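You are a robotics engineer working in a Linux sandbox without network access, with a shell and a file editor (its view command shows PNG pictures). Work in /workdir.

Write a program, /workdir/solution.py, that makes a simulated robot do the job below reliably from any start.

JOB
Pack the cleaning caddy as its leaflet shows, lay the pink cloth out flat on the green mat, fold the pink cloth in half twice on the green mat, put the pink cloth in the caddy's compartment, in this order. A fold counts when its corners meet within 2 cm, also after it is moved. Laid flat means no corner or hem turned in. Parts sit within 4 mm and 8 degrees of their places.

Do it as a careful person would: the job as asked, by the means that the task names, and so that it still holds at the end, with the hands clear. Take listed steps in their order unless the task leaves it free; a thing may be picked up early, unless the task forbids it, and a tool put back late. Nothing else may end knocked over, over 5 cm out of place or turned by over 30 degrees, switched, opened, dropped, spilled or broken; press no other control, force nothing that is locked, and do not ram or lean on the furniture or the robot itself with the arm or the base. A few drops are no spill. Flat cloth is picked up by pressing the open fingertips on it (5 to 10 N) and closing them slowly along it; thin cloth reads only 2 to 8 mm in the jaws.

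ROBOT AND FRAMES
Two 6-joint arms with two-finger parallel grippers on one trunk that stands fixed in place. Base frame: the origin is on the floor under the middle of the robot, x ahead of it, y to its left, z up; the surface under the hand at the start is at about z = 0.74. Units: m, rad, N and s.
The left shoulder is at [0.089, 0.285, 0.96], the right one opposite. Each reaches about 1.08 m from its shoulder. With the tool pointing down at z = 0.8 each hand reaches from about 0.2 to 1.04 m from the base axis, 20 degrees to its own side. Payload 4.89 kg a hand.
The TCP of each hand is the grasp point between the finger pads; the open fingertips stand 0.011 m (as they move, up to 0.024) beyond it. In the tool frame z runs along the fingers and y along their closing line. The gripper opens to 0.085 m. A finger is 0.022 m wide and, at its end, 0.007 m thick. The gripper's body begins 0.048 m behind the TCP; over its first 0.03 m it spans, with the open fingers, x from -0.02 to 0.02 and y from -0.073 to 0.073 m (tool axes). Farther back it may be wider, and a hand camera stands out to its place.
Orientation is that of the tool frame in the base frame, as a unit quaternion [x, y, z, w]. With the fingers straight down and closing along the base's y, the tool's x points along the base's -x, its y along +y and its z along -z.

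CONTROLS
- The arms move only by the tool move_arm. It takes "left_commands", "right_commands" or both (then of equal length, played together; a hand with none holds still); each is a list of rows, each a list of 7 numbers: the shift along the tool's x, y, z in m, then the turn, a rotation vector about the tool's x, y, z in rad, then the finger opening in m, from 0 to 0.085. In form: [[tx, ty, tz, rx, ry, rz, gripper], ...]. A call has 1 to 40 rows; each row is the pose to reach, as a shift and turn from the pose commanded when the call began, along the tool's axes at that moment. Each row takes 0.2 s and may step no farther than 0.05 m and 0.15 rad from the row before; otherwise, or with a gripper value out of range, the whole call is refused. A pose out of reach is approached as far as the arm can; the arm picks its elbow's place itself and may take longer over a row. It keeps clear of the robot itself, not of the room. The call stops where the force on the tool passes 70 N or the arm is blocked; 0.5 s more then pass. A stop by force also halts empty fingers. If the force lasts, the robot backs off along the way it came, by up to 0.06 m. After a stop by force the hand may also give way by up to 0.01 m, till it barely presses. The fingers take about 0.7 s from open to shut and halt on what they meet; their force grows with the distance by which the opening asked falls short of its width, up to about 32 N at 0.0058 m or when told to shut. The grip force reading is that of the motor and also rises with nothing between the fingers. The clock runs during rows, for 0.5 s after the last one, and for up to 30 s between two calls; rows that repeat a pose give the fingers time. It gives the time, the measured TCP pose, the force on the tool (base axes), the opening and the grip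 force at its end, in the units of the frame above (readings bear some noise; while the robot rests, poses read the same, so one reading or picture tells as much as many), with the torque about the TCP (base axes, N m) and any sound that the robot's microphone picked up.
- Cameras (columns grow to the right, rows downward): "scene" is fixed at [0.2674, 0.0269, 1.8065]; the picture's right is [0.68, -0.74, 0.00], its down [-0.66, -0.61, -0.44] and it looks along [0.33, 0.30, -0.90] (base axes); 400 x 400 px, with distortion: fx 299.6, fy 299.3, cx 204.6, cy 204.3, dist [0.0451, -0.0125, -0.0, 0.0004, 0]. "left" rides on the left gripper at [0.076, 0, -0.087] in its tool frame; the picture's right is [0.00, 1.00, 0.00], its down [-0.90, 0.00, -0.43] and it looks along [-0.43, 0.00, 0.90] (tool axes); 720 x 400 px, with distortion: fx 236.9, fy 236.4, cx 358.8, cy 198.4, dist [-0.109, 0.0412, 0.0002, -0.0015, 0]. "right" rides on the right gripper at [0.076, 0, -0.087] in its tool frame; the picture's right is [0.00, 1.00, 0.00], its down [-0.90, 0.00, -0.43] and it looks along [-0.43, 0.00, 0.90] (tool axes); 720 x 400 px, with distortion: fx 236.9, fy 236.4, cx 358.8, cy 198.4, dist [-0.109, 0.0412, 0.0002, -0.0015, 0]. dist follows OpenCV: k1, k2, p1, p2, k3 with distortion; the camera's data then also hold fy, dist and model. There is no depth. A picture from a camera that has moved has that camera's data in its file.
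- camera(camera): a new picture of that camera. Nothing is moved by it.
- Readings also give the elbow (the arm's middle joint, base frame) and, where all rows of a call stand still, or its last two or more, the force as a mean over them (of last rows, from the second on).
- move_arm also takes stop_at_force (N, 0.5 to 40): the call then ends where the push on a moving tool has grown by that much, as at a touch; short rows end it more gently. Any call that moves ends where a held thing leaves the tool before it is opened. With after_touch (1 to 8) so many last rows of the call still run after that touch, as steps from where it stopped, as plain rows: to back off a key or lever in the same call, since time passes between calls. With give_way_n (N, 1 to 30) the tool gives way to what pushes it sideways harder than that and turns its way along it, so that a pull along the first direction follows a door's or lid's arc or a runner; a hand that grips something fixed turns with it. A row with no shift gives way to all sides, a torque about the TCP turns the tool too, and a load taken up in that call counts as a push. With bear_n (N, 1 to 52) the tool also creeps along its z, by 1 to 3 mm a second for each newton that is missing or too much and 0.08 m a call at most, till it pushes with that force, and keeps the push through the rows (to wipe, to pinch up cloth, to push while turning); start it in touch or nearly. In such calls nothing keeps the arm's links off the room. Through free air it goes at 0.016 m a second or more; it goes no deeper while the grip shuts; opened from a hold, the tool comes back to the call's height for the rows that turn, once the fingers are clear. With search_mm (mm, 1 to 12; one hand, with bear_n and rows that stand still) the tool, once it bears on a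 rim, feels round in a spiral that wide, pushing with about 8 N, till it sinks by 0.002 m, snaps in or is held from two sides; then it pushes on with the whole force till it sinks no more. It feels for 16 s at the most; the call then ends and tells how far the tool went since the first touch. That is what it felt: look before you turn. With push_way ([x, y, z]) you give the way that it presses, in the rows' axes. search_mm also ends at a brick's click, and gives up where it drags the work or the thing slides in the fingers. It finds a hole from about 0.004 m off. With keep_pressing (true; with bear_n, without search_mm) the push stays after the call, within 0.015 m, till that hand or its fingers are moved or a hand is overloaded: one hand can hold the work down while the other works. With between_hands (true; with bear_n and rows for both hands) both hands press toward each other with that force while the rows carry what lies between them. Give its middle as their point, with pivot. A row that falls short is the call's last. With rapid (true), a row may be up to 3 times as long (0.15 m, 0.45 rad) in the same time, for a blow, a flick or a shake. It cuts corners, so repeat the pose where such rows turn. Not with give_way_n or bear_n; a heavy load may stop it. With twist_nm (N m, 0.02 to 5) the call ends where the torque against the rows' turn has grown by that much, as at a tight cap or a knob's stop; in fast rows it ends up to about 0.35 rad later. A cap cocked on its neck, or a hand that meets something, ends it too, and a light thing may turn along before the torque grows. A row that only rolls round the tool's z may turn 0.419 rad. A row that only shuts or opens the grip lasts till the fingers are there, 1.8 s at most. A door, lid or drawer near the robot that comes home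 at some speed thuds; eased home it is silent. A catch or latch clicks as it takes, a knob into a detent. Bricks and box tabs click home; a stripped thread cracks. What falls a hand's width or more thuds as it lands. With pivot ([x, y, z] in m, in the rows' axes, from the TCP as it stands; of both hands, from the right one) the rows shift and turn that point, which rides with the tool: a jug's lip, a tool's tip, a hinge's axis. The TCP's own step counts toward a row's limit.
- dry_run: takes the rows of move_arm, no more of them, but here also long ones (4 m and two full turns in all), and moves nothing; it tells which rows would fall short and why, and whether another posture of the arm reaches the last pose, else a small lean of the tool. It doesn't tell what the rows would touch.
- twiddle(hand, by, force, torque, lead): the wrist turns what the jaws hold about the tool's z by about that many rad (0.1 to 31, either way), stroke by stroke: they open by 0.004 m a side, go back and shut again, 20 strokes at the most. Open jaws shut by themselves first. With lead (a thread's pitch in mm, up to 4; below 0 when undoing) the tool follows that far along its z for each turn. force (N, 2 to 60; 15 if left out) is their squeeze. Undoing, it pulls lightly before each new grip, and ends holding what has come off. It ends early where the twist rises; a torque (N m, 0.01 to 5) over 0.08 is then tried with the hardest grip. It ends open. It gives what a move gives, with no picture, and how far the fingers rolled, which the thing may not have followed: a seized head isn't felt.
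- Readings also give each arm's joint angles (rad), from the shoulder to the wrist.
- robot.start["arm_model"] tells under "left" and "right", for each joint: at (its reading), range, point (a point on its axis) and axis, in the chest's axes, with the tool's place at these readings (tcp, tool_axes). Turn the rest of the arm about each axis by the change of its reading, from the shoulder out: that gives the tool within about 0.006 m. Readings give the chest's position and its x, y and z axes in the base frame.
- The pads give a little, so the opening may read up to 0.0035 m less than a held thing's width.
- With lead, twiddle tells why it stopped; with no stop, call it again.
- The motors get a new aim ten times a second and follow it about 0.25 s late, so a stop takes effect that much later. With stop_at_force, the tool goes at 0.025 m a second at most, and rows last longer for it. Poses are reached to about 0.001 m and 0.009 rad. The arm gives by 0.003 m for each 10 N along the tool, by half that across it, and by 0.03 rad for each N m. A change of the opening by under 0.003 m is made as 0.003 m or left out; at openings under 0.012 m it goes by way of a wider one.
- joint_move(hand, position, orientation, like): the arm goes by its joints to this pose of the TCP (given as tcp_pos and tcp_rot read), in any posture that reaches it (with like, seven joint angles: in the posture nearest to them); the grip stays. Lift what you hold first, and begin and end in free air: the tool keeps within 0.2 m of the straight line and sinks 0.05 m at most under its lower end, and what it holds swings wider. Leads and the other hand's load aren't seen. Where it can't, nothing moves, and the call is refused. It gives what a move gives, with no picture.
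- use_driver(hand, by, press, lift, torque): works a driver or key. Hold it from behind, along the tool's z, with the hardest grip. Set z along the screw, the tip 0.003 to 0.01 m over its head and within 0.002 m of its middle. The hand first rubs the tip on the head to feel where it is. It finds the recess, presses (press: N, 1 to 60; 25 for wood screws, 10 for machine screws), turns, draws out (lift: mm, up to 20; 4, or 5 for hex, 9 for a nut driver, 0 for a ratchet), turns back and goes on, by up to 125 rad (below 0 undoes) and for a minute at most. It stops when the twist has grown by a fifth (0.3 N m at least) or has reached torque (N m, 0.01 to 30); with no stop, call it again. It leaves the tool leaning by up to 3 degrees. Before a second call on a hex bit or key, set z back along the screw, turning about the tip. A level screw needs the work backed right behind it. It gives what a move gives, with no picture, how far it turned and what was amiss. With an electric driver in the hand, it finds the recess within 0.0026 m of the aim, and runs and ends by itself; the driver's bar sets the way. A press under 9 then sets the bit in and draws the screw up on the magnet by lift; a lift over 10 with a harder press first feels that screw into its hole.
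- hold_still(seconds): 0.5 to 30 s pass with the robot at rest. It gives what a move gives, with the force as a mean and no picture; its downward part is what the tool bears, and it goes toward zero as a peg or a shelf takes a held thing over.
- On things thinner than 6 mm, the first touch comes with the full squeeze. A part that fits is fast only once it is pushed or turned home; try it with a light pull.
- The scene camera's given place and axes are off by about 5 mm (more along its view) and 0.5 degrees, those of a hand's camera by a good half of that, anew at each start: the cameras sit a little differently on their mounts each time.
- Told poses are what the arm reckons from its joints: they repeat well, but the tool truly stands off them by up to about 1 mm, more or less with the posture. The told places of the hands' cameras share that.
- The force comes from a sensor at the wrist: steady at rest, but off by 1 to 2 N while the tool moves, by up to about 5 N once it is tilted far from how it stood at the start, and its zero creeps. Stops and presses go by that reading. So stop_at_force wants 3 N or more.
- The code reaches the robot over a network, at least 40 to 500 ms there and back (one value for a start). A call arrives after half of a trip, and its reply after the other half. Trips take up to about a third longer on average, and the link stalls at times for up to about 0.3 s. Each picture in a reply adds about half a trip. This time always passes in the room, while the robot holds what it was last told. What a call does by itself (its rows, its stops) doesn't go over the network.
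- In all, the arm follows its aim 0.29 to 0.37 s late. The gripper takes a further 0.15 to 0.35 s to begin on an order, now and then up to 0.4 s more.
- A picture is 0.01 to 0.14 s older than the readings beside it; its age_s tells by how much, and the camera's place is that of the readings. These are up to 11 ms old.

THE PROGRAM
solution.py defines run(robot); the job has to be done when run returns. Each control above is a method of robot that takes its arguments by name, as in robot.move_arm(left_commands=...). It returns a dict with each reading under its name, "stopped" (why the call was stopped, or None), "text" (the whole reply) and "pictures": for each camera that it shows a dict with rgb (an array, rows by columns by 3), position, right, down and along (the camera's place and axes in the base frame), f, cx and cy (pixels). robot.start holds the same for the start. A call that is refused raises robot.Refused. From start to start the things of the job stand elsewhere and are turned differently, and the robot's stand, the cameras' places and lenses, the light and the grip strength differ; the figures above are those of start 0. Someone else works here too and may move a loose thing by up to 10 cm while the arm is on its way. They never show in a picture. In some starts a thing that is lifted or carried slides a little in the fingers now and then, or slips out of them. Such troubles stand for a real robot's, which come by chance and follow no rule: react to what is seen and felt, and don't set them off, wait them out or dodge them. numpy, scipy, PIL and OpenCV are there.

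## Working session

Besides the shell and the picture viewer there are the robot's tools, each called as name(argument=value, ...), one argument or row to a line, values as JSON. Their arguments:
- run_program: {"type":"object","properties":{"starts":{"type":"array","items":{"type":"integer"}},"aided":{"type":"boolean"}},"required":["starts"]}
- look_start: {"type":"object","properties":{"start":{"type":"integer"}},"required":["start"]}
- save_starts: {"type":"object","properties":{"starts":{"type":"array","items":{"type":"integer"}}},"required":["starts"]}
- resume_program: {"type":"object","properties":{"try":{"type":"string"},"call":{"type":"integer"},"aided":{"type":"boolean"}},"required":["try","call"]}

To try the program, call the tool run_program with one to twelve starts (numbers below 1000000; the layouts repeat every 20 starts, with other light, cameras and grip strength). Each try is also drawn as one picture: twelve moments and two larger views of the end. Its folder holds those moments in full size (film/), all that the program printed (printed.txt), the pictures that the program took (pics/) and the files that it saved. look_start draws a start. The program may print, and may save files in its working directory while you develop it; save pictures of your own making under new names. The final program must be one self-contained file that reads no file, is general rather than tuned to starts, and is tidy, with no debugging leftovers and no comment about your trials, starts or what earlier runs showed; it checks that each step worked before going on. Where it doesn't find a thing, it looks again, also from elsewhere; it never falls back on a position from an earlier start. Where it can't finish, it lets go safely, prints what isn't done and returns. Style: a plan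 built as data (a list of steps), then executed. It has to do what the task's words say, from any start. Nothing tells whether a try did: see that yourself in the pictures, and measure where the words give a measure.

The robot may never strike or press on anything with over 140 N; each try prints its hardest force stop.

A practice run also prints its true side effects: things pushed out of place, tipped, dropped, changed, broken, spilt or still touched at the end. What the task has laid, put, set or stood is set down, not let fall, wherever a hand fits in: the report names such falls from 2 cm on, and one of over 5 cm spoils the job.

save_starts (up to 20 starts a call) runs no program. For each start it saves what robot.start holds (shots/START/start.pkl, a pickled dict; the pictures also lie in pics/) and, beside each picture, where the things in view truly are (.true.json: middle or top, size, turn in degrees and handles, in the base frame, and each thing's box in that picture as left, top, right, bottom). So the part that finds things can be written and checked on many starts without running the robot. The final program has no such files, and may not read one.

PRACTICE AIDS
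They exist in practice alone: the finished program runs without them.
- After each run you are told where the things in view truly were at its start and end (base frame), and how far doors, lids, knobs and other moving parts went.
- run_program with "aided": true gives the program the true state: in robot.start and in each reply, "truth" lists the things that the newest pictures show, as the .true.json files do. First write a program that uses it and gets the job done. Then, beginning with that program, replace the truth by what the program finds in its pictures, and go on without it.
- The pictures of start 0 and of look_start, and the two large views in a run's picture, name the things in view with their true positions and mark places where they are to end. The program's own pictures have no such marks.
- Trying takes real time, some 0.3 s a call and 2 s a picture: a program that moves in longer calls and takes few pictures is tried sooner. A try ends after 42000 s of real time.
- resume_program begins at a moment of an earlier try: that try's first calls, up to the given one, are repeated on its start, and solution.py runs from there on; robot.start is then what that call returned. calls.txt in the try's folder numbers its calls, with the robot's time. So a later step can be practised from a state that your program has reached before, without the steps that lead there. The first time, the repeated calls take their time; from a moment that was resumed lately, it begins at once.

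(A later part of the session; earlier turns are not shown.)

```bash
cd /workdir/dev; cat g_pack.py h_outline.py
```

```text
# ---------------------------------------------------------------- packing

Grasp = namedtuple('Grasp', 'position turn goal end_turn opening rise')
YAWS = np.radians(np.arange(-150, 151, 10))


def holds(item, shape, grip, pitch, depth):
    """The hand's poses (yaws, positions, turns) at the item: pitched against its axis, the fingertips `depth` past it."""
    slant, way = np.arccos(shape.axis[2]), angle_of(shape.axis)
    yaws = YAWS if abs(shape.axis[2]) > 0.98 else wrap(way + np.array([0, np.pi]))
    turns = Rot.from_rotvec(slant * np.cross(UP, at(heading(way), 0))) * Rot.concatenate([down(yaw, pitch) for yaw in yaws])
    return yaws, shape.foot + shape.axis * grip - turns.apply(UP) * (tip_reach(2 * item.radius) - depth), turns


def choose_grasp(bench, item, goal, needed):
    """The grip that leaves the most room, at least the `needed`, both where the item is and at its goal; or None."""
    shape, opening = bench.room.things[item.name], 2 * item.radius + 0.014
    slants = np.arccos([shape.axis[2], goal.axis[2]])
    if slants[1] > 0.9:
        grips, pitches = item.height * np.array([0.5, 0.35, 0.65]), np.outer([1.57, 1.25, 1.9, 0.9, 2.2, 2.4], [1, -1]).ravel()
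    elif slants[0] > 0.9:
        grips, pitches = np.subtract(item.grips, 0.02), (0.7, 0.8, 0.95, 0.55, -0.8, -0.95, -1.1)
    else:
        grips, pitches = np.subtract(item.grips, 0.02), (0, -0.2, -0.35, -0.5, -0.65, -0.8, 0.2, 0.35, 0.5)
    best = (-np.inf, None)
    for grip, pitch in itertools.product(grips, pitches):
        leans = np.abs(slants - abs(pitch))
        if leans.max() > 1.12:
            continue
        depth = min([0.02] + [(item.radius - 0.002 - 0.011 * np.sin(lean)) / np.cos(lean) for lean in leans[slants > 0.9]])
        ends = [holds(item, place, grip + depth * (slants[1] < 0.9), pitch, depth) for place in (shape, goal)]
        gaps = [np.min([room_for(bench.rig, bench.room, 'left', positions + z * UP, turns, width, skip=[item.name])
                        for z in (0, 0.14)], axis=0).clip(max=0.012) for (_, positions, turns), width in zip(ends, (opening, opening - 0.006))]
        (yaws, positions, turns), (end_yaws, _, end_turns) = ends
        score = (np.minimum(gaps[0][:, None], gaps[1]) + 0.3 * (gaps[0][:, None] + gaps[1]) - 0.0006 * np.abs(yaws[:, None] - end_yaws)
                 - 0.0001 * np.abs(end_yaws) - 0.003 * leans[1])
        score[(gaps[0][:, None] < needed) | (gaps[1] < (-0.01 if slants[1] < 0.9 else -0.002))] = -np.inf
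        (i, j), rise = np.unravel_index(np.argmax(score), score.shape), (item.height - grip + 0.05 - depth) * UP
        if score[i, j] > best[0]:
            best = score[i, j], Grasp(positions[i], turns[int(i)], goal, end_turns[int(j)], opening, rise)
        if best[0] > 0.0185:
            break
    return best[1]


def reach_round(bench, item, grasp):
    """Lowers the open fingers round the item. Tells whether they got there and it is seen between them."""
    rig = bench.rig
    rig.go('left', grasp.position + grasp.rise - 0.015 * UP, grasp.turn)
    if not rig.go('left', grasp.position, grasp.turn, step=0.005, stop_at_force=8):
        view = bench.look()
        log('   between', round(agreement(view, item, bench.room.things[item.name]), 2))
        if bench.hidden(view, item.name) or agreement(view, item, bench.room.things[item.name]) > 0.5:
            return True
    rig.go('left', grasp.position + grasp.rise, grasp.turn, step=0.025)
    return False


def approach(bench, item):
    """Brings the open fingers round the standing item, following it if it has been moved, and returns the grasp."""
    things = bench.room.things
    for _ in range(3):
        if item.name not in things and bench.find_items([item.name]):
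            break
        grasp, planned = choose_grasp(bench, item, bench.seat_of(item), -0.01), things[item.name].foot
        if grasp is None:
            break
        travel(bench.rig, bench.room, 'left', grasp.position + grasp.rise, grasp.turn, grasp.opening)
        if item.name not in bench.note_items(bench.look()):
            del things[item.name]
            continue
        shift = things[item.name].foot - planned
        grasp = grasp._replace(position=grasp.position + shift)
        if np.linalg.norm(shift) < 0.007 and reach_round(bench, item, grasp):
            return grasp
    raise Trouble('could not get the fingers round the %s' % item.name)


class Held:
    """An item in the left hand."""

    def __init__(self, rig, item, shape):
        self.rig, self.item, self.width = rig, item, rig.width('left')
        to_tool = rig.turn('left').inv()
        self.foot = to_tool.apply(shape.foot - rig.position('left')) * [1, 0, 1]
        heights = np.linspace(0.6 * item.radius, item.height - item.radius, 4)
        self.balls = self.foot + heights[:, None] * to_tool.apply(shape.axis), np.full(4, item.radius)

    def foot_z(self):
        return (self.rig.position('left') + self.rig.turn('left').apply(self.foot))[2]

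    def tcp_for(self, xy, z, turn):
        return at(xy, z) - turn.apply(self.foot)

    def check(self):
        if abs(self.rig.width('left') - self.width) > 0.0035:
            raise Trouble('the %s has slipped from the fingers' % self.item.name)


def push_into_well(bench, held, turn):
    """Lowers the item into its well, feeling for it where it meets the rim. Tells whether it went home."""
    rig, aim = bench.rig, bench.caddy.place(held.item.well)
    for attempt in range(4):
        rig.go('left', held.tcp_for(aim, Caddy.RIM_Z + 0.008, turn), turn, step=0.02)
        free = rig.force('left')
        if attempt == 3:
            rig.fingers(['left'], [rig.grip['left']] * 3, bear_n=12, search_mm=9, push_way=turn.inv().apply(-UP).tolist())
        else:
            rig.go('left', held.tcp_for(aim, Caddy.FLOOR_Z - 0.003, turn), turn, step=0.004, stop_at_force=8)
        if held.foot_z() > Caddy.FLOOR_Z + 0.003:
            rig.go('left', rig.position('left') - 0.003 * UP, rest=2)
            if (rig.force('left') - free)[2] < 3:
                rig.go('left', rig.position('left') - (held.foot_z() - Caddy.FLOOR_Z + 0.003) * UP, step=0.004, stop_at_force=10)
        held.check()
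        if held.foot_z() < Caddy.FLOOR_Z + 0.01:
            return True
        aim = aim + 0.0015 * unit((rig.force('left') - free)[:2])
    return False


def take(bench, item, grasp):
    """Grips the item that is between the fingers and lifts it."""
    rig, stood = bench.rig, bench.room.things.pop(item.name)
    rig.fingers(['left'], [2 * item.radius - 0.007])
    if abs(rig.width('left') - 2 * item.radius + 0.002) > (0.005 if stood.axis[2] > 0.9 else 0.0065):
        rig.fingers(['left'], [grasp.opening])
        rig.go('left', grasp.position + grasp.rise, step=0.025)
        raise Trouble('the fingers have missed the %s' % item.name)
    held = Held(rig, item, stood)
    rig.go('left', grasp.position + 0.05 * UP, step=0.025)
    note_lifted(bench, item, held, grasp)
    held.check()
    return held


def put_in_well(bench, item, grasp):
    """Takes the item that is between the fingers, carries it to its well and pushes it home."""
    rig, room, held = bench.rig, bench.room, take(bench, item, grasp)

    def hover(z):
        position = held.tcp_for(bench.caddy.place(item.well), z, grasp.end_turn)
        travel(rig, room, 'left', position, grasp.end_turn, load=held.balls)
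        held.check()

    hover(MAT_Z + 0.14)
    if not bench.note_caddy(bench.look()):
        if not any(bench.note_caddy(view) for view in bench.views(bench.caddy.middle, [((-0.03, 0.0), 1.0, 0.0, 0.0)], held.balls)):
            bench.find_caddy(held.balls)
        hover(MAT_Z + 0.14)
    seated = push_into_well(bench, held, grasp.end_turn)
    if not seated:
        rig.go('left', rig.position('left') + 0.05 * UP, step=0.025)
        travel(rig, room, 'left', grasp.position + 0.03 * UP, grasp.turn, load=held.balls)
        rig.go('left', grasp.position - 0.004 * UP, step=0.004, stop_at_force=4)
    rig.fingers(['left'], [grasp.opening - 0.006])
    rig.go('left', rig.position('left') + grasp.rise, step=0.025)
    if not seated:
        raise Trouble('the %s does not go into its well' % item.name)
    seat = bench.seat_of(item)
    fit, shape = refit(bench.look(), item, seat, 0.002)
    log('   seated check', item.name, round(fit, 2), ((shape.foot - seat.foot) * 1000).round(1))
    if fit < 0.4 or np.linalg.norm(shape.foot - seat.foot) > 0.012:
        raise Trouble('the %s is not seen in its well' % item.name)


def resting_places(bench, item):
    """The item lying in the middle of the empty compartment, the handiest way round first."""
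    middle = at(bench.caddy.place(Caddy.COMPARTMENT), Caddy.FLOOR_Z + item.radius)
    return [shape_of(item, middle - axis * item.height / 2, axis) for axis in (at(heading(angle), 0) for angle in (-2.4, -0.8, 2.4))]


def lay_ready(bench, item, grasp):
    """Takes the item that is between the fingers and lays it down where it can be gripped for its well."""
    rig, held = bench.rig, take(bench, item, grasp)
    position = held.tcp_for(grasp.goal.foot, grasp.goal.foot[2], grasp.end_turn)
    travel(rig, bench.room, 'left', position + 0.05 * UP, grasp.end_turn, load=held.balls)
    held.check()
    rig.go('left', position - 0.004 * UP, step=0.005, stop_at_force=4)
    rig.fingers(['left'], [grasp.opening])
    rig.go('left', position + 0.08 * UP, step=0.025)


def rake(bench, item):
    """Rolls a lying item out from where the fingers cannot get round it."""
    rig, room, shape, plans = bench.rig, bench.room, bench.room.things[item.name], []
    across = unit(np.cross(UP, shape.axis))

    def freedom(way):
        path = shape.middle + np.linspace(0.01, 0.05, 5)[:, None] * way
        gaps = [thing.distance(path).min() for name, thing in room.things.items() if name != item.name]
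        return min(*gaps, path[:, 0].min() - bench.corner[0], 0.8 * item.radius) - 0.003 * way[1]

    way = max((across, -across), key=freedom)
    yaws = wrap(angle_of(shape.axis) + np.arange(4) * np.pi / 2)
    turns = Rot.concatenate([Rot.from_rotvec(lean * at(heading(angle), 0)) * down(yaw)
                             for lean, angle in ((0, 0), (0.4, 0), (0.4, -0.8), (0.7, 0), (0.7, -0.8)) for yaw in yaws])
    for behind, along in itertools.product(np.linspace(item.radius + 0.009, 0, 5), (0, -0.25, 0.25)):
        tip = shape.middle + along * item.height * shape.axis - behind * way + UP * np.sqrt(max(item.radius ** 2 - max(behind - 0.007, 0) ** 2, 0))
        positions = tip - turns.apply(UP) * tip_reach(0)
        gaps = np.min([room_for(rig, room, 'left', positions + shift, turns, 0.0, skip=[item.name])
                       for shift in (0.06 * UP, 0, 0.04 * way)], axis=0)
        scores = 10 * np.minimum(gaps + 0.003, 0) + behind - 0.01 * abs(along) - 0.0002 * np.arange(len(gaps))
        plans.append((scores.max(), positions[np.argmax(scores)], turns[int(np.argmax(scores))], behind))
    score, position, turn, behind = max(plans, key=lambda plan: plan[0])
    log('   RAKE', round(score, 3), round(behind, 4), way.round(2))
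    if score < -0.06:
        raise Trouble('no room to get at the %s' % item.name)
    travel(rig, room, 'left', position + 0.06 * UP, turn, 0.0)
    rig.go('left', position + 0.015 * UP, step=0.02)
    rig.go('left', position - 0.004 * UP, step=0.003, stop_at_force=3)
    rig.go('left', rig.position('left') + (0.018 + behind) * way, step=0.003, stop_at_force=10)
    rig.go('left', rig.position('left') + 0.07 * UP, step=0.025)


def retrieve(bench, item):
    """Packs an item that may have fallen anywhere, even into its well; it is first moved if it lies badly for that."""
    for _ in range(6):
        bench.find_caddy()
        bench.find_fallen(item)
        shape, seat = bench.room.things[item.name], bench.seat_of(item)
        if shape.axis[2] > 0.97 and np.linalg.norm(shape.foot - seat.foot) < 0.006:
            return
        needed = -0.01 if shape.axis[2] > 0.97 else -0.002
        grasp = next(filter(None, (choose_grasp(bench, item, goal, needed) for goal in [seat] + resting_places(bench, item))), None)
        log('   RETRIEVE', 'rake' if not grasp else 'direct' if grasp.goal is seat else 'relay')
        if grasp:
            travel(bench.rig, bench.room, 'left', grasp.position + grasp.rise, grasp.turn, grasp.opening)
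        if grasp and reach_round(bench, item, grasp):
            if grasp.goal is seat:
                return put_in_well(bench, item, grasp)
            lay_ready(bench, item, grasp)
        elif abs(shape.axis[2]) < 0.9:
            rake(bench, item)
    raise Trouble('the %s cannot be gripped for its well' % item.name)


def pack(bench, item):
    if item.name not in bench.tried:
        bench.tried.add(item.name)
        put_in_well(bench, item, approach(bench, item))
    else:
        retrieve(bench, item)
    bench.packed.add(item.name)
    bench.room.things[item.name] = bench.seat_of(item)


# ---------------------------------------------------------------- seeing the cloth

CLOTH = 0.294
DIAGONAL = 0.41
CLOTH_PAINT = (332, 20, 0.25)
Tip = namedtuple('Tip', 'xy out angle')


def cloth_mask(view, points):
    red, green = view.colour[..., 0], view.colour[..., 1]
    near = cv2.dilate((view.paint(*CLOTH_PAINT) * view.clear > 0.5).astype(np.uint8), np.ones((5, 5)))
    return ndimage.binary_opening(view.sample((red - green) / (red + green) * near, points) > 0.12, iterations=2)


class Outline:
    """The cloth's outline at some height, as points 2 mm apart, counter-clockwise."""

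    def __init__(self, view, grid, mask, z):
        line = ndimage.gaussian_filter1d(grid.outline(mask), 1.5, axis=0, mode='wrap')
        line = np.r_[line, line[:1]]
        run = np.r_[0, np.cumsum(np.linalg.norm(np.diff(line, axis=0), axis=1))]
        self.line = np.stack([np.interp(np.arange(0, run[-1], 0.002), run, column) for column in line.T], 1)
        moments = cv2.moments((1000 * self.line).astype(np.float32))
        self.area = moments['m00'] / 1e6
        self.middle = np.array([moments['m10'], moments['m01']]) / moments['m00'] / 1000
        beyond = self.line + 0.008 * np.array([unit(p - self.middle) for p in self.line])
        self.whole = view.sample(view.clear, np.c_[beyond, np.full(len(beyond), z)][None]).min() > 0.5

    def tips(self):
        """The outline's convex bends, and points along its plain stretches: where each points, and what angle it encloses."""
        def step(count):
            return np.roll(self.line, -count, 0)

        def enclosed(ahead, behind):
            return np.arctan2(cross2(ahead, behind), (ahead * behind).sum(1)) % (2 * np.pi)

        bend = enclosed(step(10) - self.line, step(-10) - self.line)
        ahead, behind = step(19) - step(3), step(-19) - step(-3)
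        angle = enclosed(ahead, behind)
        peaks = (bend == ndimage.minimum_filter1d(bend, 17, mode='wrap')) & (bend < np.radians(152)) & (angle < np.radians(155))
        plain = ~ndimage.maximum_filter1d(peaks, 29, mode='wrap') & (np.arange(len(peaks)) % 12 == 0) & (angle < np.radians(195))
        return [Tip(self.line[i], heading(angle_of(ahead[i]) + angle[i] / 2 + np.pi), angle[i]) for i in np.flatnonzero(peaks | plain)]

    def frame(self):
        """The corners of the four-sided figure that fits the outline, and how far the two stray from each other."""
        corners = cv2.boxPoints(cv2.minAreaRect((1000 * self.line).astype(np.float32))).astype(float) / 1000
        if cross2(corners[1] - corners[0], corners[2] - corners[1]) < 0:
            corners = corners[::-1]
        for _ in range(2):
            borders = np.linspace(corners, np.roll(corners, -1, 0), 60)
            side = np.linalg.norm(self.line[:, None, None] - borders, axis=-1).min(1).argmin(1)
            if np.bincount(side, minlength=4).min() < 8:
                return corners, np.inf
            lines = [cv2.fitLine((1000 * self.line[side == k][3:-3]).astype(np.float32), cv2.DIST_HUBER, 0, 0.01, 0.01).reshape(2, 2)
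                     for k in range(4)]
            corners = np.array([p + d * cross2(q - p, e) / (cross2(d, e) + 1e-9)
                                for (d, p), (e, q) in zip(lines[-1:] + lines, lines)], float) / 1000
        borders = np.linspace(corners, np.roll(corners, -1, 0), 100).reshape(-1, 2)
        gaps = np.linalg.norm(self.line[:, None] - borders, axis=-1)
        return corners, max(gaps.min(0).max(), gaps.min(1).max())

    def corners(self):
        """The outermost points toward the frame's corners."""
        frame, _ = self.frame()
        return self.line[np.argmax(self.line @ (frame - np.roll(frame, 2, 0)).T, axis=0)]

    def nearest(self, xy):
        return self.line[np.argmin(np.linalg.norm(self.line - xy, axis=1))]


def spot_cloth(view, z=MAT_Z + 0.003):
    grid = Grid(view.on_level(view.centre, z)[0], 0.42, 0.001)
    mask = cloth_mask(view, grid.points(z))
    if mask.sum() * grid.cell ** 2 < 0.005:
        return None
    return Outline(view, grid, mask, z)


def free_width(view, front, left):
    """Where the free stretch of mat that begins at `left` ends on the right."""
    grid = Grid((front + 0.19, left - 0.38), np.array([0.17, 0.18]), 0.002)
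    points = grid.points(MAT_Z)
    free = (view.sample(view.paint(146, 28, 0.13), points) > 0.5) | ndimage.binary_dilation(cloth_mask(view, points), iterations=8)
    taken = ndimage.binary_opening(~free & (view.sample(view.clear, points) > 0.9), iterations=2).any(0)
    return np.max(grid.xy[0, taken, 1], initial=grid.low[1])
```

```bash
cd /workdir/dev; sed -n 1,300p i_cloth.py
```

```text
# ---------------------------------------------------------------- handling the cloth

Spot = namedtuple('Spot', 'xy out flip opening')
Spot.yaw = property(lambda spot: wrap(angle_of(spot.out) + spot.flip))
Release = namedtuple('Release', 'xy belief')

# The last stations of a laying: the hand comes down backward, so that the held tip lands outward, and then takes up the slack.
LANDING = ((0.008, 0.03, 0),) * 2 + ((0.022, 0.007, 0),) * 2 + ((0, 0.007, 0),)


class Zone:
    """The free part of the mat, in which the cloth is worked."""

    def __init__(self, front, back, right, left):
        self.front, self.back, self.right, self.left = front, back, right, left
        self.middle = np.array([front + 0.18, (right + left) / 2])


def tip_pose(rig, hand, tip, turn, opening=0.0):
    """The way point that has the fingertips at `tip`, with the tool leaned outward as far as the reach needs."""
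    out = unit(at(tip[:2] - rig.arms[hand].points[0, :2], 0))
    turns = Rot.from_rotvec(np.arange(0, 0.9, 0.06)[:, None] * np.cross(out, UP)) * turn
    positions = tip - turns.apply(UP) * tip_reach(opening)
    best = int(np.argmax(rig.arms[hand].solve(positions + 0.008 * out, turns)[1]))
    return positions[best], turns[best], opening


def tip_of(rig, hand):
    return rig.position(hand) + rig.turn(hand).apply(UP) * tip_reach(rig.width(hand))


def leeway(bench, ways, out_of_reach=-1.0):
    """The least gap, to the room or between the arms, along these ways; negative if they leave the reach."""
    rig = bench.rig
    count = len(next(iter(ways.values())))
    poses = rig.trace({hand: ways.get(hand, [(rig.position(hand), None, None)] * count) for hand in HANDS}, step=0.04, spin=0.2)
    balls, gaps = [], []
    for hand, way in poses.items():
        centres, radii, reached = body_balls(rig, hand, np.array([p for p, _, _ in way[1:]]),
                                             Rot.concatenate([r for _, r, _ in way[1:]]), 0.04)
        balls.append((centres, radii))
        gaps.append(min(bench.room.clearance(centres, radii).min() + 0.008, np.inf if reached.all() else out_of_reach))
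    (left, left_radii), (right, right_radii) = balls
    return min(*gaps, (np.linalg.norm(left[:, :, None] - right[:, None], axis=-1) - left_radii[:, None] - right_radii).min())


def wrist_allows(hand, *yaws):
    return all(-2.9 < SIDE[hand] * yaw < 2.45 for yaw in yaws)


def aside(bench, hand):
    """Where a hand waits, out of the other's way and view."""
    zone = bench.zone
    return at((min(zone.front - 0.04, 0.42), zone.left + 0.22 if hand == 'left' else zone.right - 0.1), 1.06), down(), OPEN


def raised(rig, hand, z=0.9):
    """The way point over the hand: away from the other hand if that is near, and drawn in as far as the reach needs."""
    apart = at(rig.position(hand) - rig.position(OTHER[hand]), 0)
    above = at(rig.position(hand), max(rig.position(hand)[2], z)) + unit(apart) * max(0.11 - np.linalg.norm(apart) / 2, 0)
    places = above + np.arange(0, 0.1, 0.02)[:, None] * unit(at(rig.arms[hand].points[0] - above, 0))
    return places[np.argmax(rig.arms[hand].solve(places, rig.turn(hand))[1])], None, None


def part_hands(bench, ways):
    """Raises both hands and leads them along these ways: at once, one after the other, or by way of their waiting places."""
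    rig = bench.rig
    up = {hand: raised(rig, hand, 0.87) for hand in HANDS}
    detours = [dict(left=[], right=[])] + [{first: ways[first][:1], OTHER[first]: [up[OTHER[first]]]} for first in HANDS]
    detours += [{first: [aside(bench, first)] * 2, second: [up[second], aside(bench, second)]} for first, second in OTHER.items()]
    options = []
    for detour in detours:
        option = {hand: [up[hand]] + detour[hand] + ways[hand] for hand in HANDS}
        options.append((leeway(bench, option, 0.0) - 0.001 * len(options), option))
        if options[-1][0] > 0.002:
            break
    log('   part', [round(float(o[0]), 3) for o in options])
    stopped = rig.follow(max(options, key=lambda option: option[0])[1])
    if stopped:
        raise Trouble(stopped)


def see_cloth(bench, above=None, height=0.3, z=MAT_Z + 0.003, yaw=0.0):
    """The cloth's whole outline: from straight `above` a point if one is given, else from over the zone."""
    rig, zone = bench.rig, bench.zone
    eyes = [] if above is None else [(above, height, down(yaw, -0.15))]
    eyes += [(zone.middle + shift, 0.46, down()) for shift in ((-0.07, 0), (0.05, 0), (-0.15, 0), (-0.07, 0.22), (-0.07, -0.15))]
    for xy, rise, turn in eyes:
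        tcp = at(xy, MAT_Z + rise) - turn.apply(CAMERA)
        part_hands(bench, {'left': [tip_pose(rig, 'left', tcp + turn.apply(UP) * tip_reach(OPEN), turn, OPEN)], 'right': [aside(bench, 'right')]})
        bench.view = bench.look()
        outline = spot_cloth(bench.view, z)
        record(bench, outline)
        if outline and outline.whole:
            return outline
    raise Trouble('the cloth is not to be seen whole')


def find_zone(bench):
    """Measures the free stretch of mat beside the caddy."""
    front, left = bench.corner[0], bench.caddy.place(Caddy.HALF * [[-1, -1], [1, -1]])[:, 1].min()
    back = min(bench.room.boards_x, front + 0.41)
    bench.zone = Zone(front, back, left - 0.46, left)
    see_cloth(bench)
    bench.zone = Zone(front, back, np.clip(free_width(bench.view, front, left), left - 0.5, left - 0.36), left)
    log('zone', vars(bench.zone))


def pinch_ways(bench, spots):
    """Way points down to just over the cloth; a hand that has no spot goes aside."""
    ways = {hand: [aside(bench, hand)] * 3 for hand in HANDS}
    for hand, spot in spots.items():
        ways[hand] = [(at(spot.xy - [back, 0], MAT_Z + rise + tip_reach(spot.opening)), down(spot.yaw), spot.opening)
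                      for back, rise in ((0.03, 0.1), (0, 0.04), (0, 0.007))]
    return ways


def holding(rig, hands=HANDS, least=0.0012):
    return [hand for hand in hands if rig.grip[hand] == 0 and least < rig.width(hand) < 0.016]


def let_go(rig, hands, opening=0.04):
    rig.fingers(hands, [opening])
    rig.follow({hand: [(rig.position(hand) - 0.07 * rig.turn(hand).apply(UP), None, None)] for hand in hands})


def pinch(bench, spots, least=0.00215):
    """Pinches the cloth up at these spots; a hand that gets no firm hold tries again a little farther in."""
    rig, empty = bench.rig, dict(spots)
    bench.spots = spots
    stopped = rig.follow(pinch_ways(bench, spots))
    for attempt in range(4):
        if stopped:
            break
        rig.send({hand: [[0, 0, 0, 0, 0, 0, opening] for opening in [spot.opening] * 2 + list(np.linspace(spot.opening, 0.012, 4)) + [0, 0]]
                  for hand, spot in empty.items()}, bear_n=7)
        note_pinch(bench, empty, attempt)
        empty = {hand: spot._replace(xy=spot.xy - 0.004 * spot.out, opening=spot.opening + 0.005)
                 for hand, spot in empty.items() if not holding(rig, [hand], least)}
        if not empty:
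            return
        rig.fingers(list(empty), [0.015])
        rig.follow({hand: [(rig.position(hand) + 0.025 * UP, None, None)] for hand in empty})
        stopped = rig.follow({hand: pinch_ways(bench, empty)[hand][1:] for hand in empty}, rest=2)
    let_go(rig, list(spots))
    raise Trouble('the fingers have missed the cloth')


def carry(rig, ways, **options):
    """Moves the hands that hold the cloth, and checks that they still hold it."""
    stopped = rig.follow(ways, **options)
    if len(holding(rig, ways)) < len(ways):
        raise Trouble('the cloth has slipped from the fingers')
    if stopped and 'stop_at_force' not in options:
        raise Trouble(stopped)


def laying_way(rig, hand, end, way, yaw, stations):
    """Way points along `way` to `end`; each station tells how far back and how high the fingertips are, and how the tool leans."""
    axis = np.cross(UP, at(way, 0))
    return [tip_pose(rig, hand, at(end - back * way, MAT_Z + rise), Rot.from_rotvec(lean * axis) * down(yaw))
            for back, rise, lean in stations]


def dragging(length, run):
    """Stations that sweep the lower end of a cloth, hanging `length` low, back along the mat and draw the rest out after it."""
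    return (run, length + 0.025, 0), (run - 0.1, length - 0.035, 0), *LANDING


def trail(bench, hand):
    """Lets the cloth hang from the hand that holds it and trails it out across the zone. Returns where it was let go."""
    rig, zone, plans = bench.rig, bench.zone, []
    ends = np.array([[zone.front + 0.06, zone.left + 0.01], [zone.back - 0.04, zone.right + 0.07]])
    here, yaw_now = tip_of(rig, hand), yaw_of(rig.turn(hand))
    for start, end in (ends, ends[::-1]):
        yaw = wrap(angle_of(end - start) + bench.spots[hand].flip)
        way = [tip_pose(rig, hand, at(here + share * (at(zone.middle, 0) - here), max(here[2], MAT_Z + rise)),
                        down(yaw_now + share * (yaw - yaw_now))) for share, rise in ((0, 0.05), (0.9, 0.37))]
        way += laying_way(rig, hand, end, unit(end - start), yaw, dragging(0.375, np.linalg.norm(end - start)))
        gap = leeway(bench, {hand: way, OTHER[hand]: [aside(bench, OTHER[hand])] * len(way)})
        plans.append((min(gap, 0.005) + wrist_allows(hand, yaw) - 0.001 * abs(yaw - yaw_now), way, end))
    _, way, end = max(plans, key=lambda plan: plan[0])
    log('   lanes', [round(p[0], 4) for p in plans])
    carry(rig, {hand: way[:3]}, step=0.04, rest=5)
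    note_hang(bench, [hand])
    carry(rig, {hand: way[3:]}, step=0.03)
    show(bench, 'laid')
    let_go(rig, [hand])
    return {hand: end}


def lay_down(bench):
    """Frees the hands after a mishap; what one still holds of the cloth is trailed out. Returns where that was let go."""
    rig = bench.rig
    kept = holding(rig)[:1]
    free = [hand for hand in HANDS if hand not in kept]
    rig.fingers(free, [0.04])
    rig.follow({hand: [raised(rig, hand), aside(bench, hand)] for hand in free})
    try:
        return trail(bench, *kept) if kept else {}
    except Trouble:
        let_go(rig, kept)
        return {}


# ---------------------------------------------------------------- laying the cloth flat

def spot_at(tip, flip):
    """Where and how to pinch the cloth at a tip of its outline."""
    return Spot(tip.xy - np.interp(np.degrees(tip.angle), [50, 75, 100, 140], [0.026, 0.023, 0.023, 0.02]) * tip.out, tip.out, flip, 0.04)


def plan_pick(bench, tip):
    """The spot at which one hand can best pinch the cloth by this tip, or None."""
    plans = []
    for hand, flip in itertools.product(HANDS, (0, np.pi)):
        spots = {hand: spot_at(tip, flip)}
        if wrist_allows(hand, spots[hand].yaw):
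            gap = leeway(bench, pinch_ways(bench, spots))
            if gap > 0:
                plans.append((min(gap, 0.01) - 0.002 * abs(spots[hand].yaw), spots))
    return max(plans, key=lambda plan: plan[0])[1:] if plans else None


def pick_and_trail(bench, spots):
    pinch(bench, spots)
    return trail(bench, *spots)


def plan_spread(bench, outline, first, second, turn_over):
    """How both hands can lift the cloth by these two tips and turn it to face the robot, or None."""
    rig, zone, plans = bench.rig, bench.zone, []
    for tips in (dict(zip(HANDS, pair)) for pair in ((first, second), (second, first))):
        places = {hand: spot_at(tips[hand], 0).xy for hand in HANDS}
        chord, middle = places['left'] - places['right'], (places['left'] + places['right']) / 2
        swing, span = wrap(np.pi / 2 - angle_of(chord)), max(np.linalg.norm(chord) - 0.03, 0.17)
        face = np.sign(cross2(chord, outline.middle - middle))
        way = -face if turn_over else face
        if abs(swing) > 2.0:
            continue
        for flips in itertools.product((0, np.pi), repeat=2):
            spots = {hand: spot_at(tips[hand], flip) for hand, flip in zip(HANDS, flips)}
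            yaws = {hand: spots[hand].yaw + swing + wrap(SIDE[hand] * (2 - face) * np.pi / 4 - angle_of(tips[hand].out) - swing)
                    for hand in HANDS}
            if not all(wrist_allows(hand, spots[hand].yaw, yaws[hand]) for hand in HANDS):
                continue
            ways, lift = pinch_ways(bench, spots), {hand: [] for hand in HANDS}
            for hand, (share, rise) in itertools.product(HANDS, ((0, 0.05), (0.25, 0.15), (0.6, 0.26), (1, 0.33))):
                xy = (middle + share * (zone.middle - [0.03 * way, 0] - middle)
                      + SIDE[hand] * heading(angle_of(chord) + share * swing) * (span + (0.02 if not share else 0)) / 2)
                lift[hand].append(tip_pose(rig, hand, at(xy, MAT_Z + rise), down(spots[hand].yaw + share * (yaws[hand] - spots[hand].yaw))))
            gap = leeway(bench, {hand: ways[hand] + lift[hand] for hand in HANDS})
            if gap > 0:
                effort = abs(swing) - 2 * face + 0.5 * sum(abs(spots[hand].yaw) + abs(yaws[hand]) for hand in HANDS)
                plans.append((min(gap, 0.01) - 0.002 * effort, spots, lift, yaws, way))
    return max(plans, key=lambda plan: plan[0])[1:] if plans else None


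def spread(bench, spots, lift, yaws, way):
    """Holds the cloth up taut between both hands and draws it out on the mat. Returns where it was let go.

    Going forward it is drawn up over the bench's front edge, which turns out whatever is tucked under.
    """
    rig, zone = bench.rig, bench.zone
    pinch(bench, spots)
    carry(rig, lift, step=0.04)
    carry(rig, {hand: [(np.array([x, zone.middle[1] + SIDE[hand] * 0.185, z]), None, None)]
                for hand in HANDS for x, _, z in [rig.position(hand)]}, step=0.0025, stop_at_force=4)
    span = np.linalg.norm(tip_of(rig, 'left') - tip_of(rig, 'right'))
    log('   span %.3f way %d' % (span, way))
    if span > 0.35:
        raise Trouble('the hands hold opposite corners')
    if way > 0:
        end, stations = zone.front + 0.33, ((0.4, 0.28, 0), (0.4, 0.11, 0), (0.29, 0.06, 0), *LANDING)
    else:
        end = zone.front + 0.04
        stations = dragging(np.interp(span, [0.27, 0.3], [0.255, 0.235]), zone.back + 0.04 - end)
    ends = {hand: np.array([end, zone.middle[1] + SIDE[hand] * (span / 2 - 0.004)]) for hand in HANDS}
    lay = {hand: laying_way(rig, hand, ends[hand], np.array([way, 0]), yaws[hand], stations) for hand in HANDS}
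    log('   lay leeway %.4f' % leeway(bench, lay))
    carry(rig, {hand: lay[hand][:1] for hand in HANDS}, step=0.025, rest=5)
    note_hang(bench, spots)
    carry(rig, {hand: lay[hand][1:] for hand in HANDS}, step=0.03)
    show(bench, 'laid')
    let_go(rig, HANDS)
    return ends


def plan_shove(bench, outline):
    """How one hand can press on the middle of a cloth that lies off the middle of the zone, or None."""
    if np.linalg.norm(outline.middle - bench.zone.middle) > 0.06:
        return plan_pick(bench, Tip(outline.middle + [0.01, 0], heading(0), np.pi))
    return None


def shove(bench, spots):
    """Slides the cloth to the middle of the zone under the fingertips."""
    rig, (hand,) = bench.rig, spots
```

```bash
cd /workdir/dev; sed -n 300,520p i_cloth.py; cat k_plan.py
```

```text
    rig, (hand,) = bench.rig, spots
    ways = pinch_ways(bench, spots)
    rig.follow({each: way[:2] for each, way in ways.items()})
    rig.go(hand, ways[hand][2][0] - 0.006 * UP, step=0.005, stop_at_force=3)
    rig.go(hand, at(bench.zone.middle - [0.03, 0], rig.position(hand)[2]), step=0.02, bear_n=5)
    let_go(rig, [hand])
    return {}


def short_lines(outline):
    """The lines of the weave, along the hems and midway between them, that fall short: their ends and what they lack."""
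    frame, _ = outline.frame()
    lines = []
    for a, b, c, d in (frame, np.roll(frame, 1, 0)):
        ends = [np.array([outline.nearest(a + share * (d - a)), outline.nearest(b + share * (c - b))]) for share in (0.5, 0.11, 0.89)]
        lacks = [CLOTH - np.linalg.norm(first - second) for first, second in ends]
        lines += [line for line, least in zip(zip(ends, lacks), [0.004] + [max(lacks[0], 0) + 0.004] * 2) if line[1] > least]
    return lines


def cut_corners(outline):
    """The corners that are turned in: where the outline ends there, the direction out and the depth that is missing."""
    frame, _ = outline.frame()
    outs = [unit(corner - outline.middle) for corner in frame]
    depths = [((corner - outline.line) @ out).min() for corner, out in zip(frame, outs)]
    log('   corner depths', (1000 * np.array(depths)).round(1))
    return [(corner - depth * out, out, depth) for corner, out, depth in zip(frame, outs, depths) if depth > TRIAL['cut']]


def stroke(bench, ends, lack):
    """Draws the rucks out of a line of the cloth, under the shut fingers of both hands."""
    rig, out, plans = bench.rig, unit(ends[0] - ends[1]), []
    for sides, yaw in itertools.product(((1, -1), (-1, 1)), (0.0, 0.8)):
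        spots = {hand: Spot(ends.mean(0) + side * out * (CLOTH - lack - 0.075) / 2, heading(-SIDE[hand] * yaw), 0, 0.0)
                 for hand, side in zip(HANDS, sides)}
        ways = pinch_ways(bench, spots)
        drawn = {hand: [ways[hand][-1]] * 3 + [(ways[hand][-1][0] + at(side * out * (lack / 2 + 0.008), 0), None, None)] * 2
                 for hand, side in zip(HANDS, sides)}
        plans.append((min(leeway(bench, {hand: ways[hand] + drawn[hand] for hand in HANDS}), 0.005) - 0.001 * yaw, ways, drawn))
    gap, ways, drawn = max(plans, key=lambda plan: plan[0])
    log('   stroke lack %.3f gap %.3f' % (lack, gap), ends.round(3).tolist())
    if gap > -0.002:
        part_hands(bench, ways)
        rig.follow(drawn, step=0.008, bear_n=4)
        rig.follow({hand: [(rig.position(hand) + rise * UP, None, None) for rise in (0.002, 0.005, 0.02)] for hand in HANDS})
        show(bench, 'stroked')


def pinned_way(pin, out, yaw, openings, slope):
    """Way points down to `pin` and, from the fourth on, through these openings, while the finger that is farther in stays there.

    The other finger stands out along `out`, lower by slope(opening) for each unit of the way.
    """
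    poses = []
    for rise, opening in [(0.1, openings[0]), (0.04, openings[0])] + [(0.009, w) for w in (openings[0], *openings)]:
        turn = Rot.from_rotvec(slope(opening) * np.cross(UP, at(out, 0))) * down(yaw)
        poses.append((at(pin + out * opening / 2, MAT_Z + rise) - turn.apply(UP) * tip_reach(opening), turn, opening))
    return poses


def work_pinned(bench, ways, force, last):
    """Takes the hands down these pinned ways, bearing on the cloth, and ends with the `last` opening."""
    part_hands(bench, {hand: ways[hand][:3] if hand in ways else [aside(bench, hand)] * 3 for hand in HANDS})
    film(bench, 'over', ways)
    bench.rig.follow({hand: way[3:4] * 4 + [pose for pose in way[4:] for _ in range(2)] + [(*way[-1][:2], last)] * 2
                      for hand, way in ways.items()}, bear_n=force)
    show(bench, 'worked'); film(bench, 'worked', ways)


def brush(bench, edge, out, depth):
    """Turns out what lies turned in on top at this edge: one finger pins the cloth while the other sweeps outward."""
    openings, plans = np.arange(0.012, min(1.7 * depth + 0.045, 0.08), 0.005), []
    for hand, side in itertools.product(HANDS, (1, -1)):
        yaw = wrap(angle_of(out) + side * np.pi / 2)
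        way = pinned_way(edge - out * (depth + 0.028), out, yaw, openings, lambda opening: -0.02)
        if wrist_allows(hand, yaw):
            gap = leeway(bench, {hand: way, OTHER[hand]: [aside(bench, OTHER[hand])] * len(way)})
            plans.append((min(gap, 0.005) - 0.001 * abs(yaw), {hand: way}))
    gap, ways = max(plans, key=lambda plan: plan[0])
    log('   brush depth %.3f gap %.3f' % (depth, gap), edge.round(3), out.round(2))
    if gap > -0.005:
        work_pinned(bench, ways, 5, openings[-1])


def touch_up(bench, outline, touches, stubborn):
    """Works on a cloth that is nearly flat without lifting it. Tells whether there was such work.

    Short lines are stroked. Corners that stay turned in are brushed: small ones at once, large ones if they are `stubborn`.
    """
    lines, corners = short_lines(outline), cut_corners(outline)
    large = any(depth > 0.016 for _, _, depth in corners)
    if lines and not large and touches[-1:] != [stroke] and touches.count(stroke) < 2:
        routine, jobs = stroke, lines
    elif corners and (stubborn or not large) and brush not in touches:
        routine, jobs = brush, corners
    elif lines and touches == [stroke] and outline.area > 0.9 * CLOTH ** 2:
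        routine, jobs = stroke, lines
    else:
        return False
    log('   MOVE', routine.__name__, len(jobs))
    for job in jobs:
        routine(bench, *job)
    touches.append(routine)
    return True


def shortfalls(corners):
    """For each corner, by how much its distances to the other three fall short of the flat cloth's."""
    return sum(np.maximum(full - np.linalg.norm(corners - np.roll(corners, k, 0), axis=1), 0) for k, full in ((1, CLOTH), (2, DIAGONAL), (3, CLOTH)))


def flatness(outline):
    """By how much the outline misses that of the flat cloth, at its worst."""
    frame, stray = outline.frame()
    sides = np.linalg.norm(frame - np.roll(frame, 1, 0), axis=1)
    log('   flat? sides', sides.round(3), 'stray %.3f area %.3f' % (stray, outline.area / CLOTH ** 2), shortfalls(outline.corners()).round(3))
    return max(1.25 * stray, np.abs(sides - CLOTH).max(), CLOTH - outline.area / CLOTH)


def corner_beliefs(outline, tips, releases):
    """How surely each tip is one of the cloth's own corners: by its shape, and by how the cloth last hung."""
    places, angles = np.array([tip.xy for tip in tips]), np.degrees([tip.angle for tip in tips])
    beliefs = np.interp(np.linalg.norm(places - outline.middle, axis=1), [0.08, 0.17], [0.4, 0.75])
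    if outline.area > 0.78 * CLOTH ** 2:
        corners = outline.corners()
        lacks = shortfalls(corners)
        distances = np.linalg.norm(places[:, None] - corners, axis=-1)
        beliefs = np.interp(lacks - lacks.min(), [0, 0.08], [0.95, 0.45])[distances.argmin(1)] * np.where(distances.min(1) < 0.025, 1, 0.2)
        for release in releases:
            beliefs[np.linalg.norm(places - release.xy, axis=1) < 0.06] *= 0.6 + 0.4 * release.belief
    elif releases:
        offsets, single = places - releases[0].xy, len(releases) == 1
        drops = np.linalg.norm(offsets, axis=1) if single else np.abs(cross2(unit(releases[1].xy - releases[0].xy), offsets))
        beliefs += np.interp(drops.max() - drops, [0.025, 0.06], [1, 0]) * np.interp(drops, [0.17, 0.24], [0, 1]) * (0.95 - beliefs)
        for release in releases:
            near = np.linalg.norm(places - release.xy, axis=1) < 0.05
            beliefs[near] = np.interp(drops.max(), [0.3, 0.345], [0.2, 0.9]) if single else 0.3 + 0.45 * release.belief
    return beliefs * np.interp(angles, [55, 80, 96, 106, 125, 150], [0.85, 1, 1, 0.5, 0.15, 0])


def spread_worth(outline, first, second, belief, other_belief):
    """The chance of a gain from lifting the cloth by a believed corner and a second point of the outline."""
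    chord, share = second.xy - first.xy, outline.area / CLOTH ** 2
    span = np.linalg.norm(chord)
    longest = outline.line[np.argmax(np.linalg.norm(outline.line - first.xy, axis=1))] - first.xy
    diagonal = unit(longest) if np.linalg.norm(longest) > 0.34 else -first.out
    slant, other_slant = np.degrees(np.arccos(np.clip([unit(chord) @ diagonal, unit(chord) @ second.out], -1, 1)))
    neighbour = (other_belief * np.interp(span, [0.245, 0.278, 0.305, 0.32], [0, 1, 1, 0]) * np.interp(share, [0.45, 0.62], [0.4, 1])
                 * np.interp([slant, other_slant], [15, 33, 57, 75], [0, 1, 1, 0]).prod())
    flank = (np.interp(span, [0.18, 0.25, 0.325, 0.35], [0, 0.55, 0.55, 0]) * np.interp(slant, [5, 16, 35, 55, 70], [0, 0.8, 1, 1, 0])
             * np.interp(np.degrees(second.angle), [140, 175], [1, 0.9]) * np.interp(np.linalg.norm(longest), [0.3, 0.345], [0.4, 1])
             * np.interp(share, [0.6, 0.75], [1, 0.6]) * np.interp(np.linalg.norm(longest - chord), [0.05, 0.09], [0, 1]))
    if 0.42 < share < 0.55 and slant > 40 and np.linalg.norm(longest) > 0.38:
        return 0.0
    backward = abs(angle_of(first.xy + chord / 2 - outline.middle)) > 1.95
    return belief * max(neighbour, flank) * (0.6 if backward and share > 0.78 else 1)


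def next_move(bench, outline, releases, afresh, turn_over):
    """The most promising move that the arms can make: its routine, its plan and the belief in each hand's tip."""
    tips = outline.tips()
    beliefs = corner_beliefs(outline, tips, releases)
    anchor = releases[0].xy if len(releases) == 1 else outline.middle
    remoteness = np.array([np.linalg.norm(tip.xy - anchor) for tip in tips])
    choices = [(0.17 + 0.1 * beliefs[i] - 0.4 * (remoteness.max() - remoteness[i]) - 0.01 * tip.angle, (i,)) for i, tip in enumerate(tips)]
    if not afresh:
        choices += [(spread_worth(outline, tips[i], tips[j], beliefs[i], beliefs[j]), (i, j))
                    for i, j in itertools.permutations(range(len(tips)), 2)]
    for rank, (worth, taken) in enumerate(sorted(choices, reverse=True)):
        chosen = [tips[i] for i in taken]
        plan = plan_pick(bench, *chosen) if len(taken) == 1 else plan_spread(bench, outline, *chosen, turn_over)
        if plan:
            note_choice(bench, tips, beliefs, taken, worth)
            held = {hand: beliefs[min(taken, key=lambda i: np.linalg.norm(tips[i].xy - spot.xy))] for hand, spot in plan[0].items()}
            return (pick_and_trail if len(taken) == 1 else spread), plan, held
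        log('   no way for', taken, round(worth, 2))
        plan = plan_shove(bench, outline) if rank == (6 if outline.area > 0.78 * CLOTH ** 2 else 0) else None
        if plan:
            return shove, plan, {}
    raise Trouble('no part of the cloth is within reach')


def lay_flat(bench):
    """Lifts and lays the cloth till it lies flat: what hangs lowest is a corner, and two neighbouring corners open it.

    A corner that neither hanging nor brushing opens is caught underneath; the cloth is then turned over to bring it on top.
    """
    releases, touches, stubborn, turned = [Release(xy, 0.5) for xy in bench.let_go_at.values()], [], False, False
    idle, best = (4, CLOTH ** 2) if bench.folds and not releases else (0, 0.0)
    bench.folds, bench.let_go_at = 0, {}
    for _ in range(ROUNDS):
        outline = bench.cloth = see_cloth(bench)
        nearly = outline.area > 0.76 * CLOTH ** 2 and outline.frame()[1] < 0.05
        if nearly and outline.area > 0.93 * CLOTH ** 2:
            outline = bench.cloth = see_cloth(bench, outline.middle, 0.3)
        if flatness(outline) < 0.007 + 0.0015 * len(touches):
            return
        if nearly and touch_up(bench, outline, touches, stubborn):
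            continue
        stubborn = nearly and bool(cut_corners(outline))
        turned = stubborn and brush in touches and not turned
        idle = 0 if outline.area > best + 0.004 else idle + 1
        best = max(best, outline.area)
        routine, plan, held = next_move(bench, outline, releases, idle >= (2 if best < 0.7 * CLOTH ** 2 else 6), turned)
        log('   MOVE', routine.__name__ + ' OVER' * turned)
        try:
            places = routine(bench, *plan)
        except Trouble as trouble:
            log('TROUBLE', trouble)
            places = lay_down(bench)
        releases, touches = [Release(xy, 0 if turned else held.get(hand, 0.5)) for hand, xy in places.items()], []
        if len(places) < 2:
            best = 0.0
    raise Trouble('the cloth does not come to lie flat')


# ---------------------------------------------------------------- the job

# `again` names the step to go back to after a failure; `tries` is how often the step may fail.
Step = namedtuple('Step', 'name routine arguments again tries')
LAY_FLAT = 'lay the cloth out flat'
PLAN = [
    Step('find the mat, the caddy and the items', survey, (), None, 3),
    *[Step('pack the ' + item.name, pack, (item,), None, 4) for item in ITEMS],
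    Step('find room for the cloth', find_zone, (), None, 2),
    Step(LAY_FLAT, lay_flat, (), None, 2),
    Step('fold the cloth in half', fold_once, (), LAY_FLAT, 4),
    Step('fold the cloth in half again', fold_again, (), LAY_FLAT, 4),
    Step('put the cloth in the compartment', stow, (), LAY_FLAT, 4),
]


def free_hands(bench):
    """After a failure: sets down what the hands still hold and takes them clear."""
    rig = bench.rig
    if bench.zone:
        bench.let_go_at = lay_down(bench)
    elif bench.room:
        if rig.grip['left'] < rig.width('left') - 0.002:
            rig.go('left', at(rig.position('left'), MAT_Z + 0.03), step=0.005, stop_at_force=5)
        rig.fingers(['left'], [min(rig.width('left') + 0.012, OPEN)])
        rig.follow({'left': [raised(rig, 'left', 0.95)]})


def execute(bench, plan):
    """Works through the plan. Returns the steps that are not done."""
    names, failures, index = [step.name for step in plan], dict.fromkeys(plan, 0), 0
    while index < len(plan):
        step = plan[index]
        log('==', step.name)
        try:
            step.routine(bench, *step.arguments)
            index += 1
        except (Trouble, bench.rig.robot.Refused) as trouble:
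            print('Could not %s: %s.' % (step.name, trouble))
            log('TROUBLE', trouble)
            free_hands(bench)
            failures[step] += 1
            if failures[step] == step.tries or out_of_time(bench):
                break
            index = names.index(step.again or step.name)
    return plan[index:]


def run(robot):
    robot = dev_setup(robot)
    bench = Bench(Rig(robot))
    left = execute(bench, PLAN)
    if bench.zone:
        bench.rig.follow({hand: [raised(bench.rig, hand), aside(bench, hand)] for hand in HANDS})
    print('Not done: %s.' % '; '.join(step.name for step in left) if left else 'Done.')
```

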